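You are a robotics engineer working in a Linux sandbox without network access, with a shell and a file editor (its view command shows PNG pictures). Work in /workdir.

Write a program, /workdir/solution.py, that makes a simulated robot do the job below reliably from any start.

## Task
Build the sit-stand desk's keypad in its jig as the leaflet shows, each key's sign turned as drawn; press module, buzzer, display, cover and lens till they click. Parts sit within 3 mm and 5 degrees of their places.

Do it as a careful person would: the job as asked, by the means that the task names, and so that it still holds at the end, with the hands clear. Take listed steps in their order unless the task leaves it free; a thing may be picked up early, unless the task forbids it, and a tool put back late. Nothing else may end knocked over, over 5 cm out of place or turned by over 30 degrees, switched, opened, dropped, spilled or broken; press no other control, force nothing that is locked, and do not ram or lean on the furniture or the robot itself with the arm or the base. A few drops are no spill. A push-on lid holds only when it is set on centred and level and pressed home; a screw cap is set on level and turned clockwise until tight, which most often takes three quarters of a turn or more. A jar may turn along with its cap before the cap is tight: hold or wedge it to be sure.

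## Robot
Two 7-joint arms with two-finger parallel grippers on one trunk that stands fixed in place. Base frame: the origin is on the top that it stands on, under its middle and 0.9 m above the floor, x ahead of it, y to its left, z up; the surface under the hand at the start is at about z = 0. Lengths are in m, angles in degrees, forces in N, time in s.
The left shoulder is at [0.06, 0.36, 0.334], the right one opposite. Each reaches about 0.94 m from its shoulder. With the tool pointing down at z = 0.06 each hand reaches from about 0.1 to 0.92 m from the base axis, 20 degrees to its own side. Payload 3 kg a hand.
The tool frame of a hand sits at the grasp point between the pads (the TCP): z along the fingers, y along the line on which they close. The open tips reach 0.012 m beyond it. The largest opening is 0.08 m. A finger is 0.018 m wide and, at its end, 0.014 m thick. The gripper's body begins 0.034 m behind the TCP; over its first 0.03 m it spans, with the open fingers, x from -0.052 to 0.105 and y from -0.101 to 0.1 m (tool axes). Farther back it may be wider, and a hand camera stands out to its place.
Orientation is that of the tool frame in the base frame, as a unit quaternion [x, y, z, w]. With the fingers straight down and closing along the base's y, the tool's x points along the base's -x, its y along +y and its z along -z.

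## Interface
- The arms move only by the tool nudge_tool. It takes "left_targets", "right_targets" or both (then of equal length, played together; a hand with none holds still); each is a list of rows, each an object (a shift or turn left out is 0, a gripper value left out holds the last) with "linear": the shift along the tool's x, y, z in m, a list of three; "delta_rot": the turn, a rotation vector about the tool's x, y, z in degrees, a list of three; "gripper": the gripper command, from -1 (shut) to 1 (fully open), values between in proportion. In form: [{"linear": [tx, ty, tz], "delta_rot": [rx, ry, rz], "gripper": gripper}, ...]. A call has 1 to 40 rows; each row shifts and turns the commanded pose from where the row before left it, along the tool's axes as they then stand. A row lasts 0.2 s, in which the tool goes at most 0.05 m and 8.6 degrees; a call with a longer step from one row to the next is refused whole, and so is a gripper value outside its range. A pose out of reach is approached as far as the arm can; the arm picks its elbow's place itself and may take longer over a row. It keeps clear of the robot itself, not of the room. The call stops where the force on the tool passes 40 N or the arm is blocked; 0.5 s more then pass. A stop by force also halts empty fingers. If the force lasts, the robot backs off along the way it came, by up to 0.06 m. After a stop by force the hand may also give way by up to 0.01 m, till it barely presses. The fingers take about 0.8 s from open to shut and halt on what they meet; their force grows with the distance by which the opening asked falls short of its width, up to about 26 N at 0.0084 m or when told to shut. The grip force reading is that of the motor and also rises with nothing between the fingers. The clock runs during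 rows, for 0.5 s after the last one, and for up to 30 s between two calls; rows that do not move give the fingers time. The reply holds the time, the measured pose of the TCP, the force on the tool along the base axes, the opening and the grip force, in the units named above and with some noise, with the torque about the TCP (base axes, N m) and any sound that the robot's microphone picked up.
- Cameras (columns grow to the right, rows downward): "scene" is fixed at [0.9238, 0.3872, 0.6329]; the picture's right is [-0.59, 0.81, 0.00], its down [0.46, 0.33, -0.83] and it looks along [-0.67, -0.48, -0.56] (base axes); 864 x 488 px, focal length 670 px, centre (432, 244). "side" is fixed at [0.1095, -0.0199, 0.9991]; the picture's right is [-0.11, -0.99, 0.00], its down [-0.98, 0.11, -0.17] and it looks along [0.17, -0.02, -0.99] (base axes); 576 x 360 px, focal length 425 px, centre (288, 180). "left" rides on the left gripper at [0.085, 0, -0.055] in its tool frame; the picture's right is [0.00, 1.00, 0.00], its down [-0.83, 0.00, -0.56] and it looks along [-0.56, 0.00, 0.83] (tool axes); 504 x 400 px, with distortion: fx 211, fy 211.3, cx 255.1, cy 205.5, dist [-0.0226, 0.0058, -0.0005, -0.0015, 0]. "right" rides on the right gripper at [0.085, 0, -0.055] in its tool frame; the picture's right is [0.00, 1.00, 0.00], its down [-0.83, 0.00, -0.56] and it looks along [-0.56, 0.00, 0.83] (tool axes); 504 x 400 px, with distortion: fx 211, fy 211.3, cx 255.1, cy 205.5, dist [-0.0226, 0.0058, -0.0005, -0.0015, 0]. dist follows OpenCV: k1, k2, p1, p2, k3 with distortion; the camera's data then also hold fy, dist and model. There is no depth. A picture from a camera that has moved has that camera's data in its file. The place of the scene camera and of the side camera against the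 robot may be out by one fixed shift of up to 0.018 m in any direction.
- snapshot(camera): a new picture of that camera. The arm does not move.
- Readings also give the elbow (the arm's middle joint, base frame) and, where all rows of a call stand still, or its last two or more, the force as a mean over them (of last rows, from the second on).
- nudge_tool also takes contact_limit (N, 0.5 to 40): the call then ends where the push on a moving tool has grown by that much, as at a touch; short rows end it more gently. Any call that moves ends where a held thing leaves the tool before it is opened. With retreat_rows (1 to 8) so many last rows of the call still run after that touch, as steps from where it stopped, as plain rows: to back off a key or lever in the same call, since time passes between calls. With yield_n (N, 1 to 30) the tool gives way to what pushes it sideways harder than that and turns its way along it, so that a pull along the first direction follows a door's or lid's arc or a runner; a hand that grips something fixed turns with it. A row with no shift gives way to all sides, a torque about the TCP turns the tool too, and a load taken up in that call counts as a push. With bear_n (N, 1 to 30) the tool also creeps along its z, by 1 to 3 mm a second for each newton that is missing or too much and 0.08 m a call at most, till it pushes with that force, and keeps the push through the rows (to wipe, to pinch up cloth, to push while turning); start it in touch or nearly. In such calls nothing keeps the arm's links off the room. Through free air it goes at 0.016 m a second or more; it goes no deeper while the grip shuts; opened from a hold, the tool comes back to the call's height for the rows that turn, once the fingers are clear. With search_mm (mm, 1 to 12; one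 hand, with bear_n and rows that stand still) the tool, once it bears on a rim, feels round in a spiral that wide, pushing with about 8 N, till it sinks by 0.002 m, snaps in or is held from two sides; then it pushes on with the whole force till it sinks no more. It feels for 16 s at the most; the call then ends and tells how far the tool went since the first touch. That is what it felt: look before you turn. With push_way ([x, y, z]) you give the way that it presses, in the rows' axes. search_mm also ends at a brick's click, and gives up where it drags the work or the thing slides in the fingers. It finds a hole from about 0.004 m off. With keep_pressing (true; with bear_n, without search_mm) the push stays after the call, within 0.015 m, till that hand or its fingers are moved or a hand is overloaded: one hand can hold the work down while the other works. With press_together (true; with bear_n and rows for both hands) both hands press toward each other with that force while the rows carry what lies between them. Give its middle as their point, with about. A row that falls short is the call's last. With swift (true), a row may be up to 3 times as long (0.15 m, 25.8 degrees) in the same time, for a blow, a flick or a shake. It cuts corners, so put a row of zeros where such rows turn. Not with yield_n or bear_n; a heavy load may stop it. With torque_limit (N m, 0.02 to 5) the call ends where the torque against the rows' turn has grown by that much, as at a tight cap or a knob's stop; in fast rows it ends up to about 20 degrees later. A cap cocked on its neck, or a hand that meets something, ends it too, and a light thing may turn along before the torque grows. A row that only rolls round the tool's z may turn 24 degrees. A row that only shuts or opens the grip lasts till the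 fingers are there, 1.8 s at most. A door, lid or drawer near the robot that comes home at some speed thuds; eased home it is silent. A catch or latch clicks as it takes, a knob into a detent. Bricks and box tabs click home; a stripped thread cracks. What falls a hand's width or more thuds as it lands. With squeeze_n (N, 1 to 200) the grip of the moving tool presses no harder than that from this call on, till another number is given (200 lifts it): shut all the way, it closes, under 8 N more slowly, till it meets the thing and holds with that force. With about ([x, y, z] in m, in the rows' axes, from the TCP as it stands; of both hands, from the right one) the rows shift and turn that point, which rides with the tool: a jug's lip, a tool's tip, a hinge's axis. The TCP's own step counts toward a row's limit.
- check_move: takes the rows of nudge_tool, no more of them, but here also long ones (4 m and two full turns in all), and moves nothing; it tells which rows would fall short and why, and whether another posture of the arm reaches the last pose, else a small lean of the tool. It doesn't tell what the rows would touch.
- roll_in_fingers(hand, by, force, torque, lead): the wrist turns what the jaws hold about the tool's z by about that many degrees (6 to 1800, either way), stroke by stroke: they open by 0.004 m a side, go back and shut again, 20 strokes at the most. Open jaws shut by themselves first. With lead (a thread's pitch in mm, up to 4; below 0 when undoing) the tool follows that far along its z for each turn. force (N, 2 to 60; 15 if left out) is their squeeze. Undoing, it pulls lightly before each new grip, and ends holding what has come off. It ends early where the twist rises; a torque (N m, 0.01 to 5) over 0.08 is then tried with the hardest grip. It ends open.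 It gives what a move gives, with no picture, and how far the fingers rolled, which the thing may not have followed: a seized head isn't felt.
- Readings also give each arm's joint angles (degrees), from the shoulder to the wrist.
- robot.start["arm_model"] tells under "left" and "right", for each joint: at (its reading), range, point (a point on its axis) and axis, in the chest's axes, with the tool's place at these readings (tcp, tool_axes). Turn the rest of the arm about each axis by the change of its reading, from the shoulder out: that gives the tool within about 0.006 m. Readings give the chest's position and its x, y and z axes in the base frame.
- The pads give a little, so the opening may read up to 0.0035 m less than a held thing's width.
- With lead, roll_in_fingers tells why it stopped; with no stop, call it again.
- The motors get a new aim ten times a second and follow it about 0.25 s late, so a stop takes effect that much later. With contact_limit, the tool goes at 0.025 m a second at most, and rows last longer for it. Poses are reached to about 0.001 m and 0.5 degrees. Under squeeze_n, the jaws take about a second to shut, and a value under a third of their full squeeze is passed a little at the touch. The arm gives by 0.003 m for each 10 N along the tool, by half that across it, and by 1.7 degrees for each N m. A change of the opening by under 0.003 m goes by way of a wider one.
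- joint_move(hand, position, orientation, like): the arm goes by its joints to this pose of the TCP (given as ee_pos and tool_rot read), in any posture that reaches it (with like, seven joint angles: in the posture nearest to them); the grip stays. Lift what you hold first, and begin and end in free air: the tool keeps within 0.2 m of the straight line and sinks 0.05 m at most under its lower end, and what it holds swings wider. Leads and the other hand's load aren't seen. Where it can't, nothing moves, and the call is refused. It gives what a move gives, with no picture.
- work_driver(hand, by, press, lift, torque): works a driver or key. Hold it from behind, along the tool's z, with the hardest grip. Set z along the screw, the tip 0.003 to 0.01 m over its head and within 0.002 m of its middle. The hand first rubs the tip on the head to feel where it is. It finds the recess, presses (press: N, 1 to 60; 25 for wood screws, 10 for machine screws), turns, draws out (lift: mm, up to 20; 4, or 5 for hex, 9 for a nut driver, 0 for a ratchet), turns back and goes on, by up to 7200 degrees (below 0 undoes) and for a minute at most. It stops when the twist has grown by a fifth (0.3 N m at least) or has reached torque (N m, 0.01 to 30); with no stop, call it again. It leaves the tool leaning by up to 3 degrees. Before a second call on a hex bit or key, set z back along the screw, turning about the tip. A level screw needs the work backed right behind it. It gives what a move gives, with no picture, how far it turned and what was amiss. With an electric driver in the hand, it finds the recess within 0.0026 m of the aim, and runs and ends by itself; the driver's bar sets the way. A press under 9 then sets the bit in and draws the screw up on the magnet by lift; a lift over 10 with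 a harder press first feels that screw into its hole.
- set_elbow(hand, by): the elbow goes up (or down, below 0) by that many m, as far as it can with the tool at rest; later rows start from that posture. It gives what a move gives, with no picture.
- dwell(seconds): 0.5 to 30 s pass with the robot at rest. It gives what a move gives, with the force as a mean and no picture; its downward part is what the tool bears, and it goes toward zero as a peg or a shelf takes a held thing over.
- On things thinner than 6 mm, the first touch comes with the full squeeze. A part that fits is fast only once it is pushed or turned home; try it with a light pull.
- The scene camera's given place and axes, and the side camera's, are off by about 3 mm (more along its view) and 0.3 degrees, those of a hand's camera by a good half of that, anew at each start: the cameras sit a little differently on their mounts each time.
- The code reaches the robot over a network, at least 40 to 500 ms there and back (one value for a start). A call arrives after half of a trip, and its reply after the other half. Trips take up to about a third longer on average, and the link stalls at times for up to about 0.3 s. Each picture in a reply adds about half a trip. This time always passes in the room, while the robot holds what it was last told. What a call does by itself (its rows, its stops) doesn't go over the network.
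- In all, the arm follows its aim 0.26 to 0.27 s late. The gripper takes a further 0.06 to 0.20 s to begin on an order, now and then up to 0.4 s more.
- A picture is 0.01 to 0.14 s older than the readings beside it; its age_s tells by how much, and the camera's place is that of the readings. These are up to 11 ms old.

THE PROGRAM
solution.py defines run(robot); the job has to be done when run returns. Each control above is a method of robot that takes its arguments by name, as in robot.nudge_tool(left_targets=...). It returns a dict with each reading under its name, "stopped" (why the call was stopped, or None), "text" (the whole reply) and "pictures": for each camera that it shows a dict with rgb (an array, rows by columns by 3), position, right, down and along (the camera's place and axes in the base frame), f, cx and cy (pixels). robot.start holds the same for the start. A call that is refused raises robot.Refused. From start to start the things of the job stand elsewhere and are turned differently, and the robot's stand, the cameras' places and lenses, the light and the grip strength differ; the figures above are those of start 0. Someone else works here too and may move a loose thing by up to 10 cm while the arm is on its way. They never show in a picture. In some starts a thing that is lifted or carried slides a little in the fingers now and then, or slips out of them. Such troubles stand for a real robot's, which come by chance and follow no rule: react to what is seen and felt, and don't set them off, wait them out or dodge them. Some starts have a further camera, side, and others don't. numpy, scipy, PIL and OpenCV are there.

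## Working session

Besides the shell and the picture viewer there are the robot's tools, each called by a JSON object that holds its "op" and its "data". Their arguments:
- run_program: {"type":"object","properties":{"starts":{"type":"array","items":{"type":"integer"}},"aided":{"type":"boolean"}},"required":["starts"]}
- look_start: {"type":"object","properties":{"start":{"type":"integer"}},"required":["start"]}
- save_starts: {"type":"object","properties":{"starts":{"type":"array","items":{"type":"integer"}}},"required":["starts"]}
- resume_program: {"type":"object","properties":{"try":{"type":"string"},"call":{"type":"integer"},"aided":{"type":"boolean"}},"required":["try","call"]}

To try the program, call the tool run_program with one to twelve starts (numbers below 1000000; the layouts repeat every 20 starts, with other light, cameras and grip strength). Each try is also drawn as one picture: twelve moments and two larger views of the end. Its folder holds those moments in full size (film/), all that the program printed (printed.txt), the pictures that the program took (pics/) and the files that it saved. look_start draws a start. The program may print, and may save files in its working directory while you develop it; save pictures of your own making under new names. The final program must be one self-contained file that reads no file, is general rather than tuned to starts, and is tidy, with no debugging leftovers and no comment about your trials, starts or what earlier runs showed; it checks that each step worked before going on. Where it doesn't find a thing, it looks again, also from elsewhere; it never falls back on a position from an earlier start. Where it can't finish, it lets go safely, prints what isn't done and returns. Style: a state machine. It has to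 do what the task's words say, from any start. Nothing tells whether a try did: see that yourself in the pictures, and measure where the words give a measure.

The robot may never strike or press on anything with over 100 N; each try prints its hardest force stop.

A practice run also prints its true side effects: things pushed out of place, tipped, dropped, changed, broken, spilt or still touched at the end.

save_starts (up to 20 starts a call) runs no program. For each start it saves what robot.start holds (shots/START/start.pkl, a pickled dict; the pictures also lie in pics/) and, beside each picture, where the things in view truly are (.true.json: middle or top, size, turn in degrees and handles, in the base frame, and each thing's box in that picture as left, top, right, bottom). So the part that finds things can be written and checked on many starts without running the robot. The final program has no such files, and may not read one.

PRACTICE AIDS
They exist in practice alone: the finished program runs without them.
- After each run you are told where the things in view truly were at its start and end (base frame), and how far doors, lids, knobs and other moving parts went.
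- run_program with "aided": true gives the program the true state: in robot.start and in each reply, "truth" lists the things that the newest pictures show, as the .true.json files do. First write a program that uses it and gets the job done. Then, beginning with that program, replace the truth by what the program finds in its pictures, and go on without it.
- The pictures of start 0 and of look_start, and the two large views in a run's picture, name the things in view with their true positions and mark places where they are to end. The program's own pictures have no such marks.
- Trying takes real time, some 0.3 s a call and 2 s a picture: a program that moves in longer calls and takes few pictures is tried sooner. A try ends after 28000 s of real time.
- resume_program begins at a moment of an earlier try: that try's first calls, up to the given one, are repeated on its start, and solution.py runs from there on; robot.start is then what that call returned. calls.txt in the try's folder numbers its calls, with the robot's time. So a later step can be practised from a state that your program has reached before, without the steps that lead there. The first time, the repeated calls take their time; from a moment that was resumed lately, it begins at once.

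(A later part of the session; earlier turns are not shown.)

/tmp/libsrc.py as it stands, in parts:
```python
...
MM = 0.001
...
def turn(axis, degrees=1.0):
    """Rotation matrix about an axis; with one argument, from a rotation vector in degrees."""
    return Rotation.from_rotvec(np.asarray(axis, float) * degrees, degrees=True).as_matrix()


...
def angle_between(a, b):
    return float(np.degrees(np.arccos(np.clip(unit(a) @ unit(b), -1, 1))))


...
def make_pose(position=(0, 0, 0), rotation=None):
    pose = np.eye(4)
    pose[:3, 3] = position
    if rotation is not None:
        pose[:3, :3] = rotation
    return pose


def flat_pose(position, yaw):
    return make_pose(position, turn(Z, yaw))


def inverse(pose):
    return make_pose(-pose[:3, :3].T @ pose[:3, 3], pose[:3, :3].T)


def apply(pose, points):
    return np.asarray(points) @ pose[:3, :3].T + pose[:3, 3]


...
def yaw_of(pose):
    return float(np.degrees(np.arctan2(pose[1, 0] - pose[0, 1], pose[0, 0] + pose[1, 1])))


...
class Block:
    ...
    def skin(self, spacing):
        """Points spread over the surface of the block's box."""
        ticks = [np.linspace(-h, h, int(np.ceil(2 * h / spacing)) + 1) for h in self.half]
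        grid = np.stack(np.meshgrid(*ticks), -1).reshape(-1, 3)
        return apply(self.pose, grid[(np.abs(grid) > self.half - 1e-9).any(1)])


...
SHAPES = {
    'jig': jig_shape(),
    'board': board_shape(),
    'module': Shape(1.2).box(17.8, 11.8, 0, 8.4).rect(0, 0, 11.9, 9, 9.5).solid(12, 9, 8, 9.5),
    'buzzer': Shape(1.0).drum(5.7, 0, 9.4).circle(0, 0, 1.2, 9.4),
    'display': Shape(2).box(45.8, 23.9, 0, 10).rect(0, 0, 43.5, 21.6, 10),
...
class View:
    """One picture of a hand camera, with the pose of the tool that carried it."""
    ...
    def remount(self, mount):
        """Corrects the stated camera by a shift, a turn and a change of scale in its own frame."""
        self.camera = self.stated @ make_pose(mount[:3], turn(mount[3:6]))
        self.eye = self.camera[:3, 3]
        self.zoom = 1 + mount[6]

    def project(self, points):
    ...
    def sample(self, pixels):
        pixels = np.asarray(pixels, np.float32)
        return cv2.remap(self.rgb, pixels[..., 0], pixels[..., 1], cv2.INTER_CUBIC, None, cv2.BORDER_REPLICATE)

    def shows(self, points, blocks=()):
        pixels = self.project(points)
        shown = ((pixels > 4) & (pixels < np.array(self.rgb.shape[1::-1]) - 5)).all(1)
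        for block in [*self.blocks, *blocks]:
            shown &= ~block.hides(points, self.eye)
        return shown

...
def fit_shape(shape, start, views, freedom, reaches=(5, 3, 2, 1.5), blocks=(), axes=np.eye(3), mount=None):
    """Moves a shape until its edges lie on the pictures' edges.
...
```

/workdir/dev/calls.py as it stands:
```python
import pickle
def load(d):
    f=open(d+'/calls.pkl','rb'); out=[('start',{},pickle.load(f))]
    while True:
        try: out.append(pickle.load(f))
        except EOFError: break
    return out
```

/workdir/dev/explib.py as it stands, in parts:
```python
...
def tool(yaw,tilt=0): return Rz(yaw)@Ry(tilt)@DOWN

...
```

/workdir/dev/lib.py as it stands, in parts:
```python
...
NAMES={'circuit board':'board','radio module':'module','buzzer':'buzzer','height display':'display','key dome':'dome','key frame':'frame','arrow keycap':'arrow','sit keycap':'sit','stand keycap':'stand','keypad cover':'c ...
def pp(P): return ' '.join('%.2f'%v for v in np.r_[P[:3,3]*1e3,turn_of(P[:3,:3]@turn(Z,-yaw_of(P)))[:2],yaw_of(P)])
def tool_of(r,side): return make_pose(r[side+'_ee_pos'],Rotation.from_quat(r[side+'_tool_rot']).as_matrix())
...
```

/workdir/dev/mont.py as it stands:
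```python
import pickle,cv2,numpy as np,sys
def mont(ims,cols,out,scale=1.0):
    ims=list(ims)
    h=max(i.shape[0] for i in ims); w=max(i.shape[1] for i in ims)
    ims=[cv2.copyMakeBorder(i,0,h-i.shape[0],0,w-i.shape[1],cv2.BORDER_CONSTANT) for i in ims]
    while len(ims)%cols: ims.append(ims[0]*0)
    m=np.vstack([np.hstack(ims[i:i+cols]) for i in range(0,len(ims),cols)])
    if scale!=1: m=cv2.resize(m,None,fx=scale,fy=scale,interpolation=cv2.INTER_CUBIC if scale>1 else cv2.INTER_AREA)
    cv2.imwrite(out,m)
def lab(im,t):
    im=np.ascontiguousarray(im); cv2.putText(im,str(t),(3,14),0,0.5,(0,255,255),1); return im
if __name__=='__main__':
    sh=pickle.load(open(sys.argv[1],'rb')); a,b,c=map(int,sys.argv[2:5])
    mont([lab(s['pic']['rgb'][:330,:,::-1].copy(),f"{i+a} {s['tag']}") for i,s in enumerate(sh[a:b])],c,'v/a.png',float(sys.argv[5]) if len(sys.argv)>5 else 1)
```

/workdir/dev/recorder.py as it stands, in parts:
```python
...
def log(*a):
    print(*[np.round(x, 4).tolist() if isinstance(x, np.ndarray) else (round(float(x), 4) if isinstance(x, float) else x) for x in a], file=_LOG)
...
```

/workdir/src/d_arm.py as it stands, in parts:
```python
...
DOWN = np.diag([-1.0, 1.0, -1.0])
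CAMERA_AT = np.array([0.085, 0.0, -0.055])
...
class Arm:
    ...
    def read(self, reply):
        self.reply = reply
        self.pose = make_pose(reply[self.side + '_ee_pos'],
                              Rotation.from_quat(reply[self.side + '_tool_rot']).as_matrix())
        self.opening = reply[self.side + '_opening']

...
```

View /workdir/v/a.png

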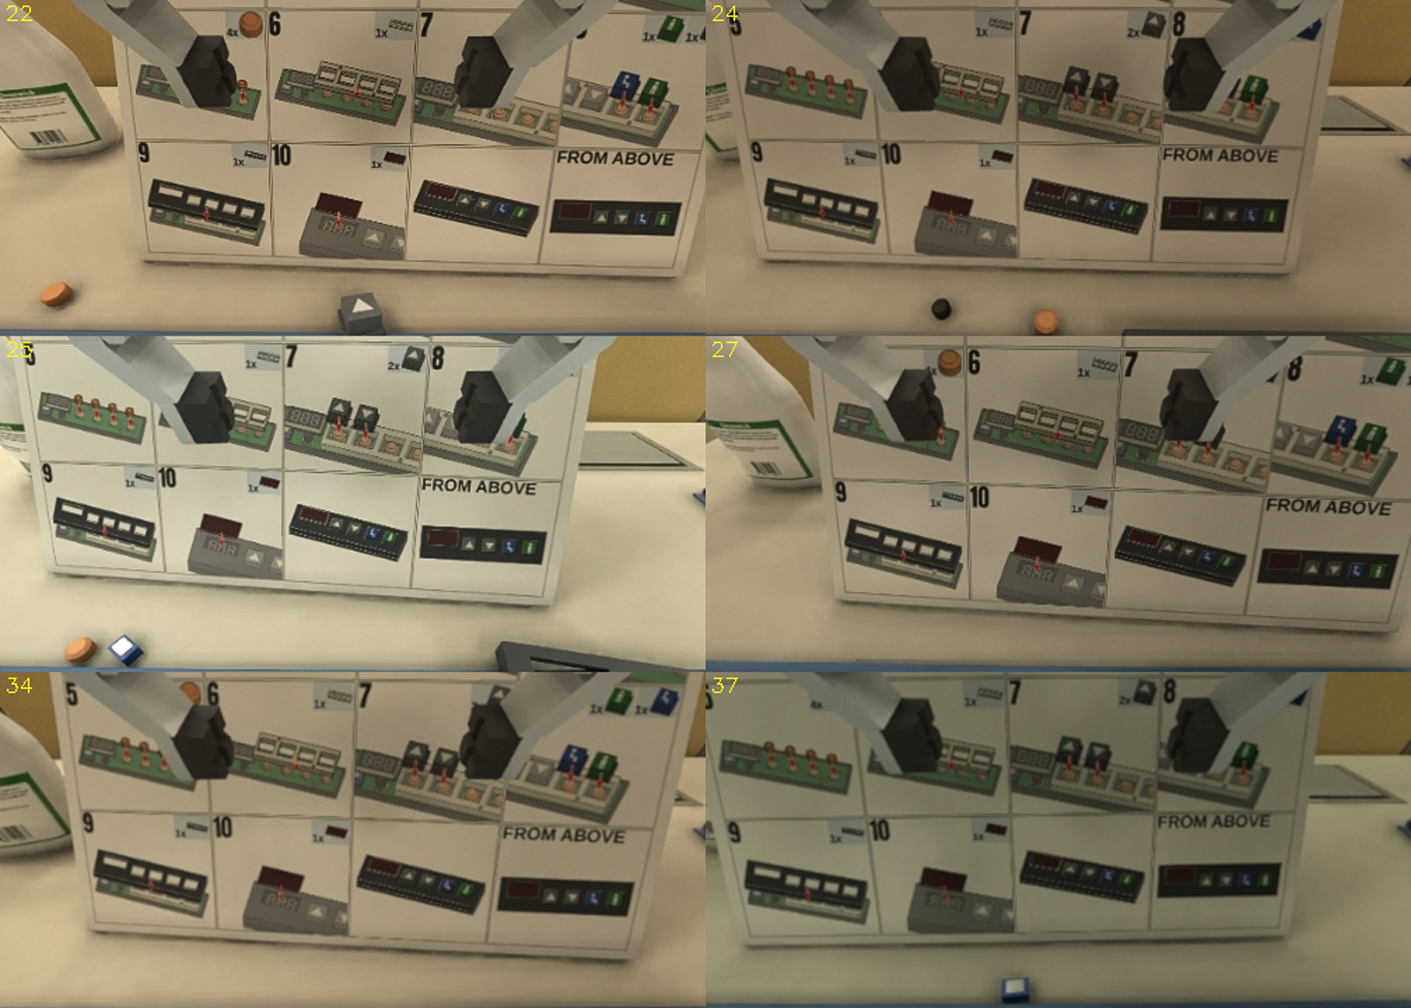

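```bash
cd /workdir && cat > dev/data.py <<'EOF'
exec(open('/workdir/dev/lib.py').read())
from calls import load
def dataset(d):
    c=load(d); out={'left':[], 'right':[]}; last=c[0][2]; truth={}; width={'left':0.08,'right':0.08}
    for n,kw,r in c:
        if 'left_ee_pos' in r: last=r
        if n=='snapshot':
            s=kw['camera']; out[s].append(View(r['pictures'][s],tool_of(last,s),0.08,np.zeros(7)))
        for o in r.get('truth') or []:
            if o.get('size'): truth[(o['name'],round(o['centre'][0],2),round(o['centre'][1],2))]=o
    truth=list(truth.values())
    b=[o for o in truth if o['name']=='circuit board'][0]['centre']
    jig=flat_pose([b[0]-0.18,b[1]-0.135,0.016],-90)
    mounts={}
    for s in out:
        m=np.zeros(7); f=fit_shape(SHAPES['jig'],jig,out[s][9:14],(5,5,0.1,0.1,0.1,2),reaches=(8,6,4,3,2,1.5),mount=m); mounts[s]=(m,f.pose)
        for v in out[s]: v.remount(m)
    return out,truth,jig,mounts
EOF
cat > dev/t4.py <<'EOF'
exec(open('/workdir/dev/data.py').read())
rows={}
for st in (22,24,25,27,33,34,37):
    out,truth,jig,mounts=dataset(f'runs/012_start{st}')
    if st==22:
        v=out['right'][1]; im=v.rgb[:,:,::-1].astype(np.uint8).copy()
        for b in v.blocks:
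            cv2.polylines(im,[cv2.convexHull(v.project(b.skin(0.02)).astype(np.int32))],True,(0,0,255))
        cv2.imwrite('v/a.png',cv2.resize(im[230:],None,fx=2,fy=2))
        print([np.round((inverse(v.tool)@v.stated)[:3,3]*1e3,2).tolist() for v in out['left'][7:14]])
    for s in out:
        V=out[s][:9]
        px=np.concatenate([v.rgb[:250:4,::4].reshape(-1,3) for v in V]); tab=px[(px[:,0]>px[:,2]*1.05)]
        w=np.median(tab,0); mat=np.median(px[px[:,2]>px[:,0]*1.15],0)
        f=lambda c:np.r_[np.log((c[0]+3)/(c[1]+3)*w[1]/w[0]),np.log((c[2]+3)/(c[1]+3)*w[1]/w[2]),np.log((c.sum()+3)/w.sum())]
        print(st,s,w.round(),mat.round(),f(mat).round(2),pp(mounts[s][1]))
        rows.setdefault('mat',[]).append(f(mat))
        spots={'board':[(0,22,1.6),(30,-20,1.6)],'module':[(7.5,0,8.4),(-7.5,0,8.4)],'buzzer':[(3.5,0,9.4),(-3.5,0,9.4)],'display':[(19.5,0,10),(-19.5,0,10)],'dome':[(0,0,9.6)],'frame':[(0,18,10.5),(10,-18,10.5)],'arrow':[(8,8,15.6),(-8,8,15.6)],'sit':[(8,5,15.6),(-8,0,15.6)],'stand':[(7,0,15.6),(-7,0,15.6)],'cover':[(20,22,13.7),(0,-22,13.7)],'lens':[(10,0,5.7),(-10,0,5.7)]}
        items=[(NAMES[o['name']],flat_pose([*o['centre'][:2],o['foot_top_z'][0]+0.0008],o['yaw'])) for o in truth if o['name'] in NAMES and not o['tilt']]
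        spots['wood']=[(0,34,0),(20,-34,0)]; spots['shell']=[(20,0,-4)]; items+=[('wood',jig),('shell',jig)]
        for k,P in items:
            p=apply(P,np.array(spots[k])*MM)
            for v in V:
                if v.shows(p).all() and angle_between(v.eye-p[0],Z)<35:
                    rows.setdefault(k,[]).append(f(v.sample(v.project(p)[None])[0].mean(0)))
for k,r in rows.items():
    r=np.array(r); print('%-8s'%k,len(r),'  '.join(str(np.percentile(r[:,i],[2,15,50,85,98]).round(2)) for i in range(3)))
EOF
python3 dev/t4.py
```

```text
[[85.71, 0.09, -54.48], [85.75, 0.57, -54.86], [84.88, 0.69, -55.36], [84.42, 0.3, -55.26], [85.5, -0.67, -55.3], [85.78, 0.32, -54.81], [85.72, 0.49, -55.32]]
22 left [135. 119.  93.] [60. 72. 80.] [-0.3   0.34 -0.48] 200.55 100.80 15.80 0.01 -0.06 -90.12
22 right [129. 113.  87.] [53. 65. 78.] [-0.31  0.44 -0.5 ] 200.12 99.87 16.04 0.06 -0.05 -90.10
24 left [115. 101.  78.] [49. 59. 66.] [-0.31  0.36 -0.51] 249.26 50.75 15.92 -0.02 0.05 -89.99
24 right [117. 103.  79.] [49. 60. 69.] [-0.32  0.39 -0.5 ] 250.01 49.69 16.09 -0.02 0.13 -89.96
25 left [170. 162. 136.] [ 73.  95. 112.] [-0.3   0.34 -0.5 ] 250.58 50.79 16.01 0.04 -0.01 -90.15
25 right [160. 143. 106.] [69. 85. 94.] [-0.31  0.39 -0.49] 250.16 49.68 15.83 0.01 -0.06 -89.67
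27 left [114. 103.  82.] [47. 59. 67.] [-0.32  0.35 -0.53] 249.91 50.97 15.94 -0.01 -0.05 -89.98
27 right [103.  97.  80.] [41. 54. 66.] [-0.33  0.39 -0.53] 250.24 49.87 16.06 -0.00 -0.06 -90.04
33 left [157. 137. 103.] [75. 88. 93.] [-0.3   0.34 -0.43] 201.00 150.51 16.00 -0.00 -0.05 -89.99
33 right [154. 141. 106.] [63. 80. 91.] [-0.31  0.41 -0.53] 199.81 149.60 16.17 -0.01 0.06 -89.91
34 left [131. 117.  92.] [60. 74. 82.] [-0.31  0.35 -0.44] 249.04 50.29 15.87 -0.02 -0.01 -89.84
34 right [111.  99.  77.] [45. 56. 66.] [-0.32  0.42 -0.52] 250.64 50.24 16.16 -0.06 -0.02 -89.95
37 left [120. 114.  89.] [49. 64. 72.] [-0.31  0.35 -0.54] 250.94 -49.37 15.96 -0.05 -0.02 -90.01
37 right [122. 114.  91.] [46. 60. 70.] [-0.32  0.36 -0.6 ] 249.75 -50.70 16.05 -0.00 0.12 -90.23
mat      14 [-0.33 -0.32 -0.31 -0.3  -0.3 ]  [0.34 0.34 0.36 0.41 0.43]  [-0.59 -0.53 -0.51 -0.48 -0.43]
board    17 [-0.85 -0.77 -0.63 -0.41 -0.33]  [-0.51 -0.47 -0.37 -0.18 -0.12]  [-0.96 -0.86 -0.75 -0.49 -0.25]
dome     47 [0.28 0.3  0.31 0.32 0.33]  [-0.31 -0.3  -0.28 -0.27 -0.25]  [-0.24 -0.13 -0.05  0.01  0.09]
frame    26 [-0.04 -0.04 -0.03 -0.03 -0.02]  [0.01 0.03 0.03 0.04 0.05]  [0.07 0.11 0.18 0.25 0.38]
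arrow    35 [-0.1  -0.1  -0.09 -0.08 -0.08]  [0.12 0.13 0.15 0.17 0.18]  [-0.75 -0.57 -0.45 -0.37 -0.19]
stand    20 [-1.02 -0.93 -0.88 -0.6  -0.29]  [-0.54 -0.51 -0.47 -0.36 -0.01]  [-1.05 -0.89 -0.78 -0.63 -0.09]
module   19 [-0.36 -0.33 -0.22 -0.17 -0.16]  [0.32 0.35 0.41 0.51 0.52]  [-0.79 -0.59 -0.48 -0.4  -0.05]
buzzer   18 [-0.05 -0.05 -0.03 -0.01  0.  ]  [-0.02  0.01  0.04  0.08  0.1 ]  [-1.42 -1.33 -1.16 -0.88 -0.8 ]
display  12 [-0.07 -0.06 -0.04 -0.02  0.  ]  [-0.06 -0.03  0.02  0.11  0.14]  [-1.84 -1.82 -1.28 -0.49  0.24]
cover    22 [-0.1  -0.09 -0.08 -0.07 -0.06]  [0.11 0.12 0.13 0.15 0.15]  [-0.95 -0.92 -0.86 -0.74 -0.6 ]
wood     32 [0.16 0.16 0.17 0.18 0.19]  [-0.25 -0.24 -0.22 -0.19 -0.17]  [-0.34 -0.3  -0.21 -0.11 -0.03]
shell    27 [-0.11 -0.1  -0.08 -0.06 -0.05]  [0.1  0.11 0.13 0.15 0.16]  [-1.1  -1.   -0.94 -0.79 -0.61]
sit      16 [-0.66 -0.65 -0.57 -0.53 -0.42]  [0.65 0.7  0.72 0.75 0.75]  [-0.84 -0.74 -0.64 -0.58 -0.54]
lens     19 [0.   0.23 0.74 0.8  0.87]  [-0.13 -0.11 -0.04  0.11  0.16]  [-1.52 -1.47 -1.3  -0.77  0.08]
```

View /workdir/v/a.png

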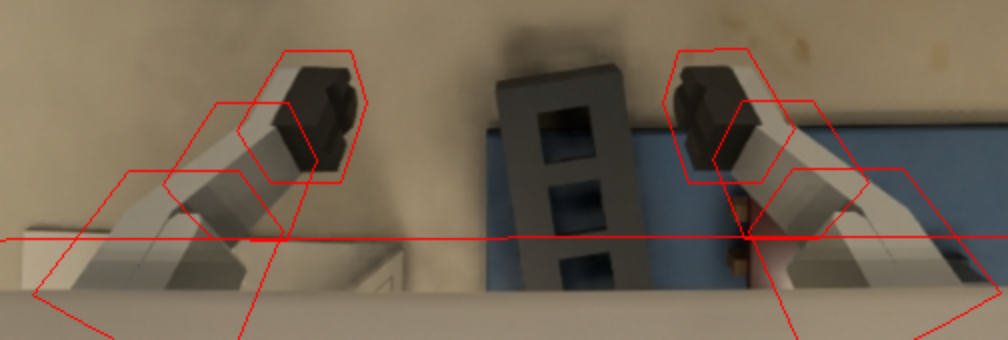

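```bash
cd /workdir && cat > dev/t5.py <<'EOF'
exec(open('/workdir/dev/lib.py').read())
from calls import load
for st in range(0,20,3):
    s=pickle.load(open(f'shots/{st}/start.pkl','rb'))
    for side in ('left','right'):
        v=View(s['pictures'][side],tool_of(s,side),0.08,np.zeros(7)); M=inverse(v.tool)@v.stated
        print(st,side,(M[:3,3]*1e3).round(2),M[:3,2].round(4),M[:3,0].round(4),v.focal.round(1),v.rgb.shape) if side=='left' else 0
NOM=make_pose(CAMERA_AT,np.c_[[0,1,0],turn(Y,-34)@-X,turn(Y,-34)@Z]); print(NOM.round(4))
for d in ('012_start25','012_start24','007_start0'):
    c=load('runs/'+d); aim={s:tool_of(c[0][2],s) for s in ('left','right')}; E=[];ok={'left':1,'right':1}
    for n,kw,r in c:
        if n=='nudge_tool':
            s='left' if 'left_targets' in kw else 'right'
            for row in kw[s+'_targets']: aim[s]=aim[s]@make_pose(row.get('linear',(0,0,0)),turn(row.get('delta_rot',(0,0,0))))
            if r['stopped'] or 'bear_n' in kw: ok[s]=0
            last=r
        if n=='snapshot' and ok[kw['camera']]:
            s=kw['camera']; v=View(r['pictures'][s],tool_of(last,s),0.08,np.zeros(7)); T=v.stated@inverse(NOM)
            E.append(np.r_[(v.tool[:3,3]-aim[s][:3,3])*1e3,(T[:3,3]-aim[s][:3,3])*1e3,r['pictures'][s].get('age_s',0)])
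    E=np.array(E); print(d,len(E),'rms',np.sqrt((E**2).mean(0)).round(2)); print(E[8:14].round(1))
print([k for k in r], r['pictures'].keys() if r.get('pictures') else '')
EOF
python3 dev/t5.py
```

```text
0 left [ 83.9   0.  -55.5] [-0.5631  0.001   0.8264] [-5.0e-04  1.0e+00 -1.5e-03] [211.  211.3] (400, 504, 3)
3 left [ 86.3   0.1 -55.4] [-5.619e-01 -6.000e-04  8.272e-01] [-1.8e-03  1.0e+00 -4.0e-04] [211.  211.3] (400, 504, 3)
6 left [ 84.3  -0.9 -55.4] [-0.5623 -0.0022  0.8269] [-2.9e-03  1.0e+00  7.0e-04] [211.  211.3] (400, 504, 3)
9 left [ 85.9   0.7 -55.5] [-5.622e-01  4.000e-04  8.270e-01] [ 4.e-04  1.e+00 -2.e-04] [211.  211.3] (400, 504, 3)
12 left [ 84.7   1.1 -55.4] [-5.633e-01  2.000e-04  8.263e-01] [ 2.e-04  1.e+00 -1.e-04] [211.  211.3] (400, 504, 3)
15 left [ 85.9  -0.2 -55.3] [-5.621e-01 -8.000e-04  8.270e-01] [-4.e-04  1.e+00  7.e-04] [211.  211.3] (400, 504, 3)
18 left [ 84.4  -0.6 -55.2] [-5.630e-01  5.000e-04  8.264e-01] [ 7.e-04  1.e+00 -1.e-04] [211.  211.3] (400, 504, 3)
[[ 0.     -0.829  -0.5592  0.085 ]
 [ 1.      0.      0.      0.    ]
 [ 0.     -0.5592  0.829  -0.055 ]
 [ 0.      0.      0.      1.    ]]
012_start25 28 rms [1.83 1.62 0.95 2.17 1.98 1.52 0.03]
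[[ 2.  -1.1 -1.1  2.1 -0.8 -0.1  0. ]
 [ 1.   0.8  0.7  1.6  0.2  1.9  0. ]
 [ 1.  -0.7  0.5  0.9 -0.9  1.6  0. ]
 [ 1.1 -0.2  0.1  1.2 -0.7  1.   0. ]
 [ 1.1 -0.1 -0.3  1.3 -0.2  0.8  0. ]
 [ 0.9 -0.1 -0.3  0.8 -0.3  1.   0. ]]
012_start24 28 rms [1.48 0.97 0.99 1.52 0.97 1.49 0.04]
[[-1.5  0.2 -1.1 -1.1  0.8  0.1  0. ]
 [ 1.1  0.7 -1.1  1.4  0.5 -0.2  0. ]
 [ 0.7  2.1  0.5  1.1  1.7  1.6  0. ]
 [ 1.4  0.3 -0.1  1.4  0.1  1.2  0.1]
 [ 1.5  0.9 -0.7  1.6  0.8  0.1  0. ]
 [ 1.   1.6 -1.1  1.1  1.4 -0.1  0. ]]
007_start0 12 rms [0.89 1.73 0.93 0.89 1.54 1.88 0.04]
[[ 0.7  0.9  0.3  0.5  1.   1.4  0. ]
 [-0.2  0.7 -0.  -0.5  0.7  1.3  0. ]
 [-0.1  4.1  1.3 -0.2  3.6  2.2  0. ]
 [-0.1  1.6  0.7 -0.7  1.5  2.   0. ]]
['stopped', 'text', 'clock', 'left_ee_pos', 'left_tool_rot', 'left_force', 'left_moment', 'left_opening', 'left_finger_force', 'left_joint angles', 'left_elbow', 'right_ee_pos', 'right_tool_rot', 'right_force', 'right_moment', 'right_opening', 'right_finger_force', 'right_joint angles', 'right_elbow', 'right hand out of reach, approached as far as the arm can', "right joints allow a turn about the tool's z of", 'chest position', 'chest axes', 'stops so far', 'truth', 'pictures'] 
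```

```bash
cd /workdir && cat > dev/t6.py <<'EOF'
exec(open('/workdir/dev/lib.py').read())
from calls import load
for d,side,a,b in (('012_start25','left',0,14),('007_start0','right',6,36)):
    c=load('runs/'+d); rows=[]
    for i,(n,kw,r) in enumerate(c):
        if 'left_ee_pos' in r: last=r
        if n=='start' or (n=='snapshot' and kw['camera']==side):
            v=View(r['pictures'][side],tool_of(last,side),0.08,np.zeros(7)); D=v.eye-apply(v.tool,CAMERA_AT)
            M=inverse(v.tool)@v.stated
            rows.append('%3d t%5.1f pos %s yaw %4.0f  Dworld %s  Dtool %s ang %.2f'%(i,last['clock'],(v.tool[:3,3]*1e3).round().astype(int),yaw_of(v.tool@make_pose(rotation=DOWN)),(D*1e3).round(1),(D@v.tool[:3,:3]*1e3).round(1),np.degrees(np.arcsin(-M[0,2]))))
    print(d); print('\n'.join(rows[a:b]))
EOF
python3 dev/t6.py
```

```text
012_start25
  0 t  0.0 pos [431 299 337] yaw    0  Dworld [0.2 1.  0.6]  Dtool [-0.2  1.  -0.6] ang 34.26
 56 t 69.5 pos [360 343 117] yaw  -90  Dworld [0.7 1.  0.7]  Dtool [ 1.2  0.7 -0. ] ang 34.24
 59 t 71.7 pos [413 264 119] yaw  -90  Dworld [0.4 0.9 0.5]  Dtool [1.  0.4 0.1] ang 34.13
 62 t 73.1 pos [410 152 118] yaw  -90  Dworld [0.4 1.  0.5]  Dtool [1.1 0.4 0.2] ang 34.22
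 65 t 74.5 pos [410  42 116] yaw  -90  Dworld [0.5 1.  0.6]  Dtool [1.2 0.5 0.1] ang 34.23
 68 t 76.0 pos [411 -67 116] yaw  -90  Dworld [0.6 0.9 0.9]  Dtool [ 1.2  0.6 -0.2] ang 34.27
 71 t 78.6 pos [236 -68 118] yaw  -90  Dworld [0.5 0.6 0.3]  Dtool [0.7 0.5 0.1] ang 34.18
 74 t 80.0 pos [232  43 117] yaw  -90  Dworld [0.5 0.6 0.6]  Dtool [ 0.8  0.5 -0.2] ang 34.10
 77 t 81.6 pos [231 152 119] yaw  -90  Dworld [0.8 0.6 0.4]  Dtool [0.7 0.8 0. ] ang 34.10
 80 t 83.0 pos [251 254 118] yaw  -90  Dworld [0.1 0.7 0.5]  Dtool [ 0.8  0.1 -0.1] ang 34.06
 83 t 88.1 pos [286  51  87] yaw    0  Dworld [0.3 1.  0.3]  Dtool [-0.1  1.  -0.4] ang 34.26
 86 t 90.5 pos [240  50  86] yaw    0  Dworld [0.5 0.8 0.6]  Dtool [-0.6  0.8 -0.5] ang 34.22
 89 t 96.9 pos [240  51  70] yaw -180  Dworld [1.  0.7 0.4]  Dtool [ 1.  -0.7 -0.4] ang 34.18
 92 t101.3 pos [252  16  86] yaw  -90  Dworld [0.2 0.9 0.4]  Dtool [1.  0.2 0.1] ang 34.17
007_start0
 14 t 28.5 pos [220 -49  79] yaw -180  Dworld [-0.6 -0.8  1.1]  Dtool [-0.1  0.8 -1.2] ang 34.23
 16 t 34.0 pos [432 118  72] yaw   90  Dworld [-0.3 -0.6  0.5]  Dtool [ 0.7  0.3 -0.2] ang 34.45
 19 t 37.7 pos [431  88  64] yaw   90  Dworld [ 0.1 -0.8  0.6]  Dtool [ 0.8 -0.1 -0.6] ang 34.23
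 27 t 46.5 pos [430  85  28] yaw   90  Dworld [-0.2 -0.2  0.7]  Dtool [ 0.2  0.2 -0.7] ang 34.31
 30 t 50.1 pos [430  84  98] yaw   90  Dworld [-0.3 -0.3  0.9]  Dtool [ 0.3  0.3 -0.9] ang 34.30
 32 t 53.3 pos [250 -46  57] yaw   90  Dworld [-0.3 -0.8  0.3]  Dtool [ 0.8  0.3 -0.3] ang 34.37
 36 t 56.8 pos [250 -50  41] yaw   90  Dworld [-0.8 -0.5  0.9]  Dtool [ 0.5  0.8 -0.9] ang 34.31
 38 t 59.7 pos [250 -49  28] yaw   90  Dworld [-0.6 -0.3  0.9]  Dtool [ 0.3  0.6 -0.9] ang 34.32
 40 t 62.4 pos [250 -49  28] yaw   90  Dworld [-0.6 -0.4  0.9]  Dtool [ 0.4  0.6 -0.9] ang 34.36
 43 t 65.8 pos [249 -49  66] yaw   90  Dworld [-0.9 -0.5  1.1]  Dtool [ 0.5  0.9 -1.1] ang 34.42
 45 t 67.8 pos [249 -18  65] yaw   90  Dworld [-0.3 -0.3  1. ]  Dtool [ 0.6  0.3 -0.8] ang 34.26
 47 t 72.4 pos [365 122  61] yaw   29  Dworld [-1.1 -0.9  0.5]  Dtool [ 1.5 -0.2  0.2] ang 34.31
 50 t 76.2 pos [335 105  60] yaw   29  Dworld [-0.1 -0.2  1. ]  Dtool [ 0.2 -0.1 -1. ] ang 34.15
 58 t 85.1 pos [335 106  26] yaw   29  Dworld [-0.4 -0.5  0.6]  Dtool [ 0.6 -0.3 -0.6] ang 34.39
 61 t 87.9 pos [334 104  96] yaw   29  Dworld [-0.6  0.1  0.8]  Dtool [ 0.5  0.3 -0.8] ang 34.37
 63 t 92.3 pos [235  39  63] yaw   90  Dworld [ 0.3 -1.1  0.6]  Dtool [ 1.1 -0.4 -0.6] ang 34.33
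 70 t 98.7 pos [236  40  38] yaw   90  Dworld [-0.5 -0.3  0.9]  Dtool [ 0.3  0.5 -0.9] ang 34.25
 72 t100.7 pos [236  40  34] yaw   90  Dworld [-0.3 -0.1  1. ]  Dtool [ 0.1  0.3 -1. ] ang 34.23
 75 t105.8 pos [236  40  33] yaw   90  Dworld [-0.4 -0.4  0.8]  Dtool [ 0.4  0.3 -0.8] ang 34.35
 78 t110.0 pos [234  39  66] yaw   90  Dworld [-0.2 -0.6  0.6]  Dtool [ 0.6  0.2 -0.6] ang 34.30
 80 t112.0 pos [239  72  69] yaw   90  Dworld [-0.2 -0.5  0.6]  Dtool [ 0.7  0.2 -0.3] ang 34.38
 82 t115.1 pos [370 185  60] yaw   90  Dworld [-0.5 -1.2  0.8]  Dtool [ 1.4  0.5 -0.2] ang 34.46
 85 t118.7 pos [370 152  59] yaw   90  Dworld [-0.5 -0.4  1.4]  Dtool [ 0.4  0.5 -1.4] ang 34.29
 91 t125.6 pos [368 150  26] yaw   90  Dworld [-0.  -0.3  1.2]  Dtool [ 0.3  0.  -1.2] ang 34.21
 94 t128.4 pos [367 150  97] yaw   90  Dworld [-0.2 -0.3  0.5]  Dtool [ 0.3  0.2 -0.5] ang 34.25
 96 t131.2 pos [237   7  61] yaw   90  Dworld [-0.6 -0.4  1.1]  Dtool [ 0.4  0.6 -1.1] ang 34.28
101 t135.7 pos [236   8  38] yaw   90  Dworld [-0.4 -0.4  0.8]  Dtool [ 0.4  0.4 -0.8] ang 34.35
103 t137.9 pos [236   8  33] yaw   90  Dworld [-0.3 -0.5  0.8]  Dtool [ 0.5  0.3 -0.8] ang 34.35
106 t143.2 pos [237   8  32] yaw   90  Dworld [-0.4 -0.5  0.7]  Dtool [ 0.5  0.4 -0.7] ang 34.35
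109 t147.3 pos [236   8  66] yaw   90  Dworld [-0.5 -0.5  0.5]  Dtool [ 0.5  0.5 -0.5] ang 34.42
```

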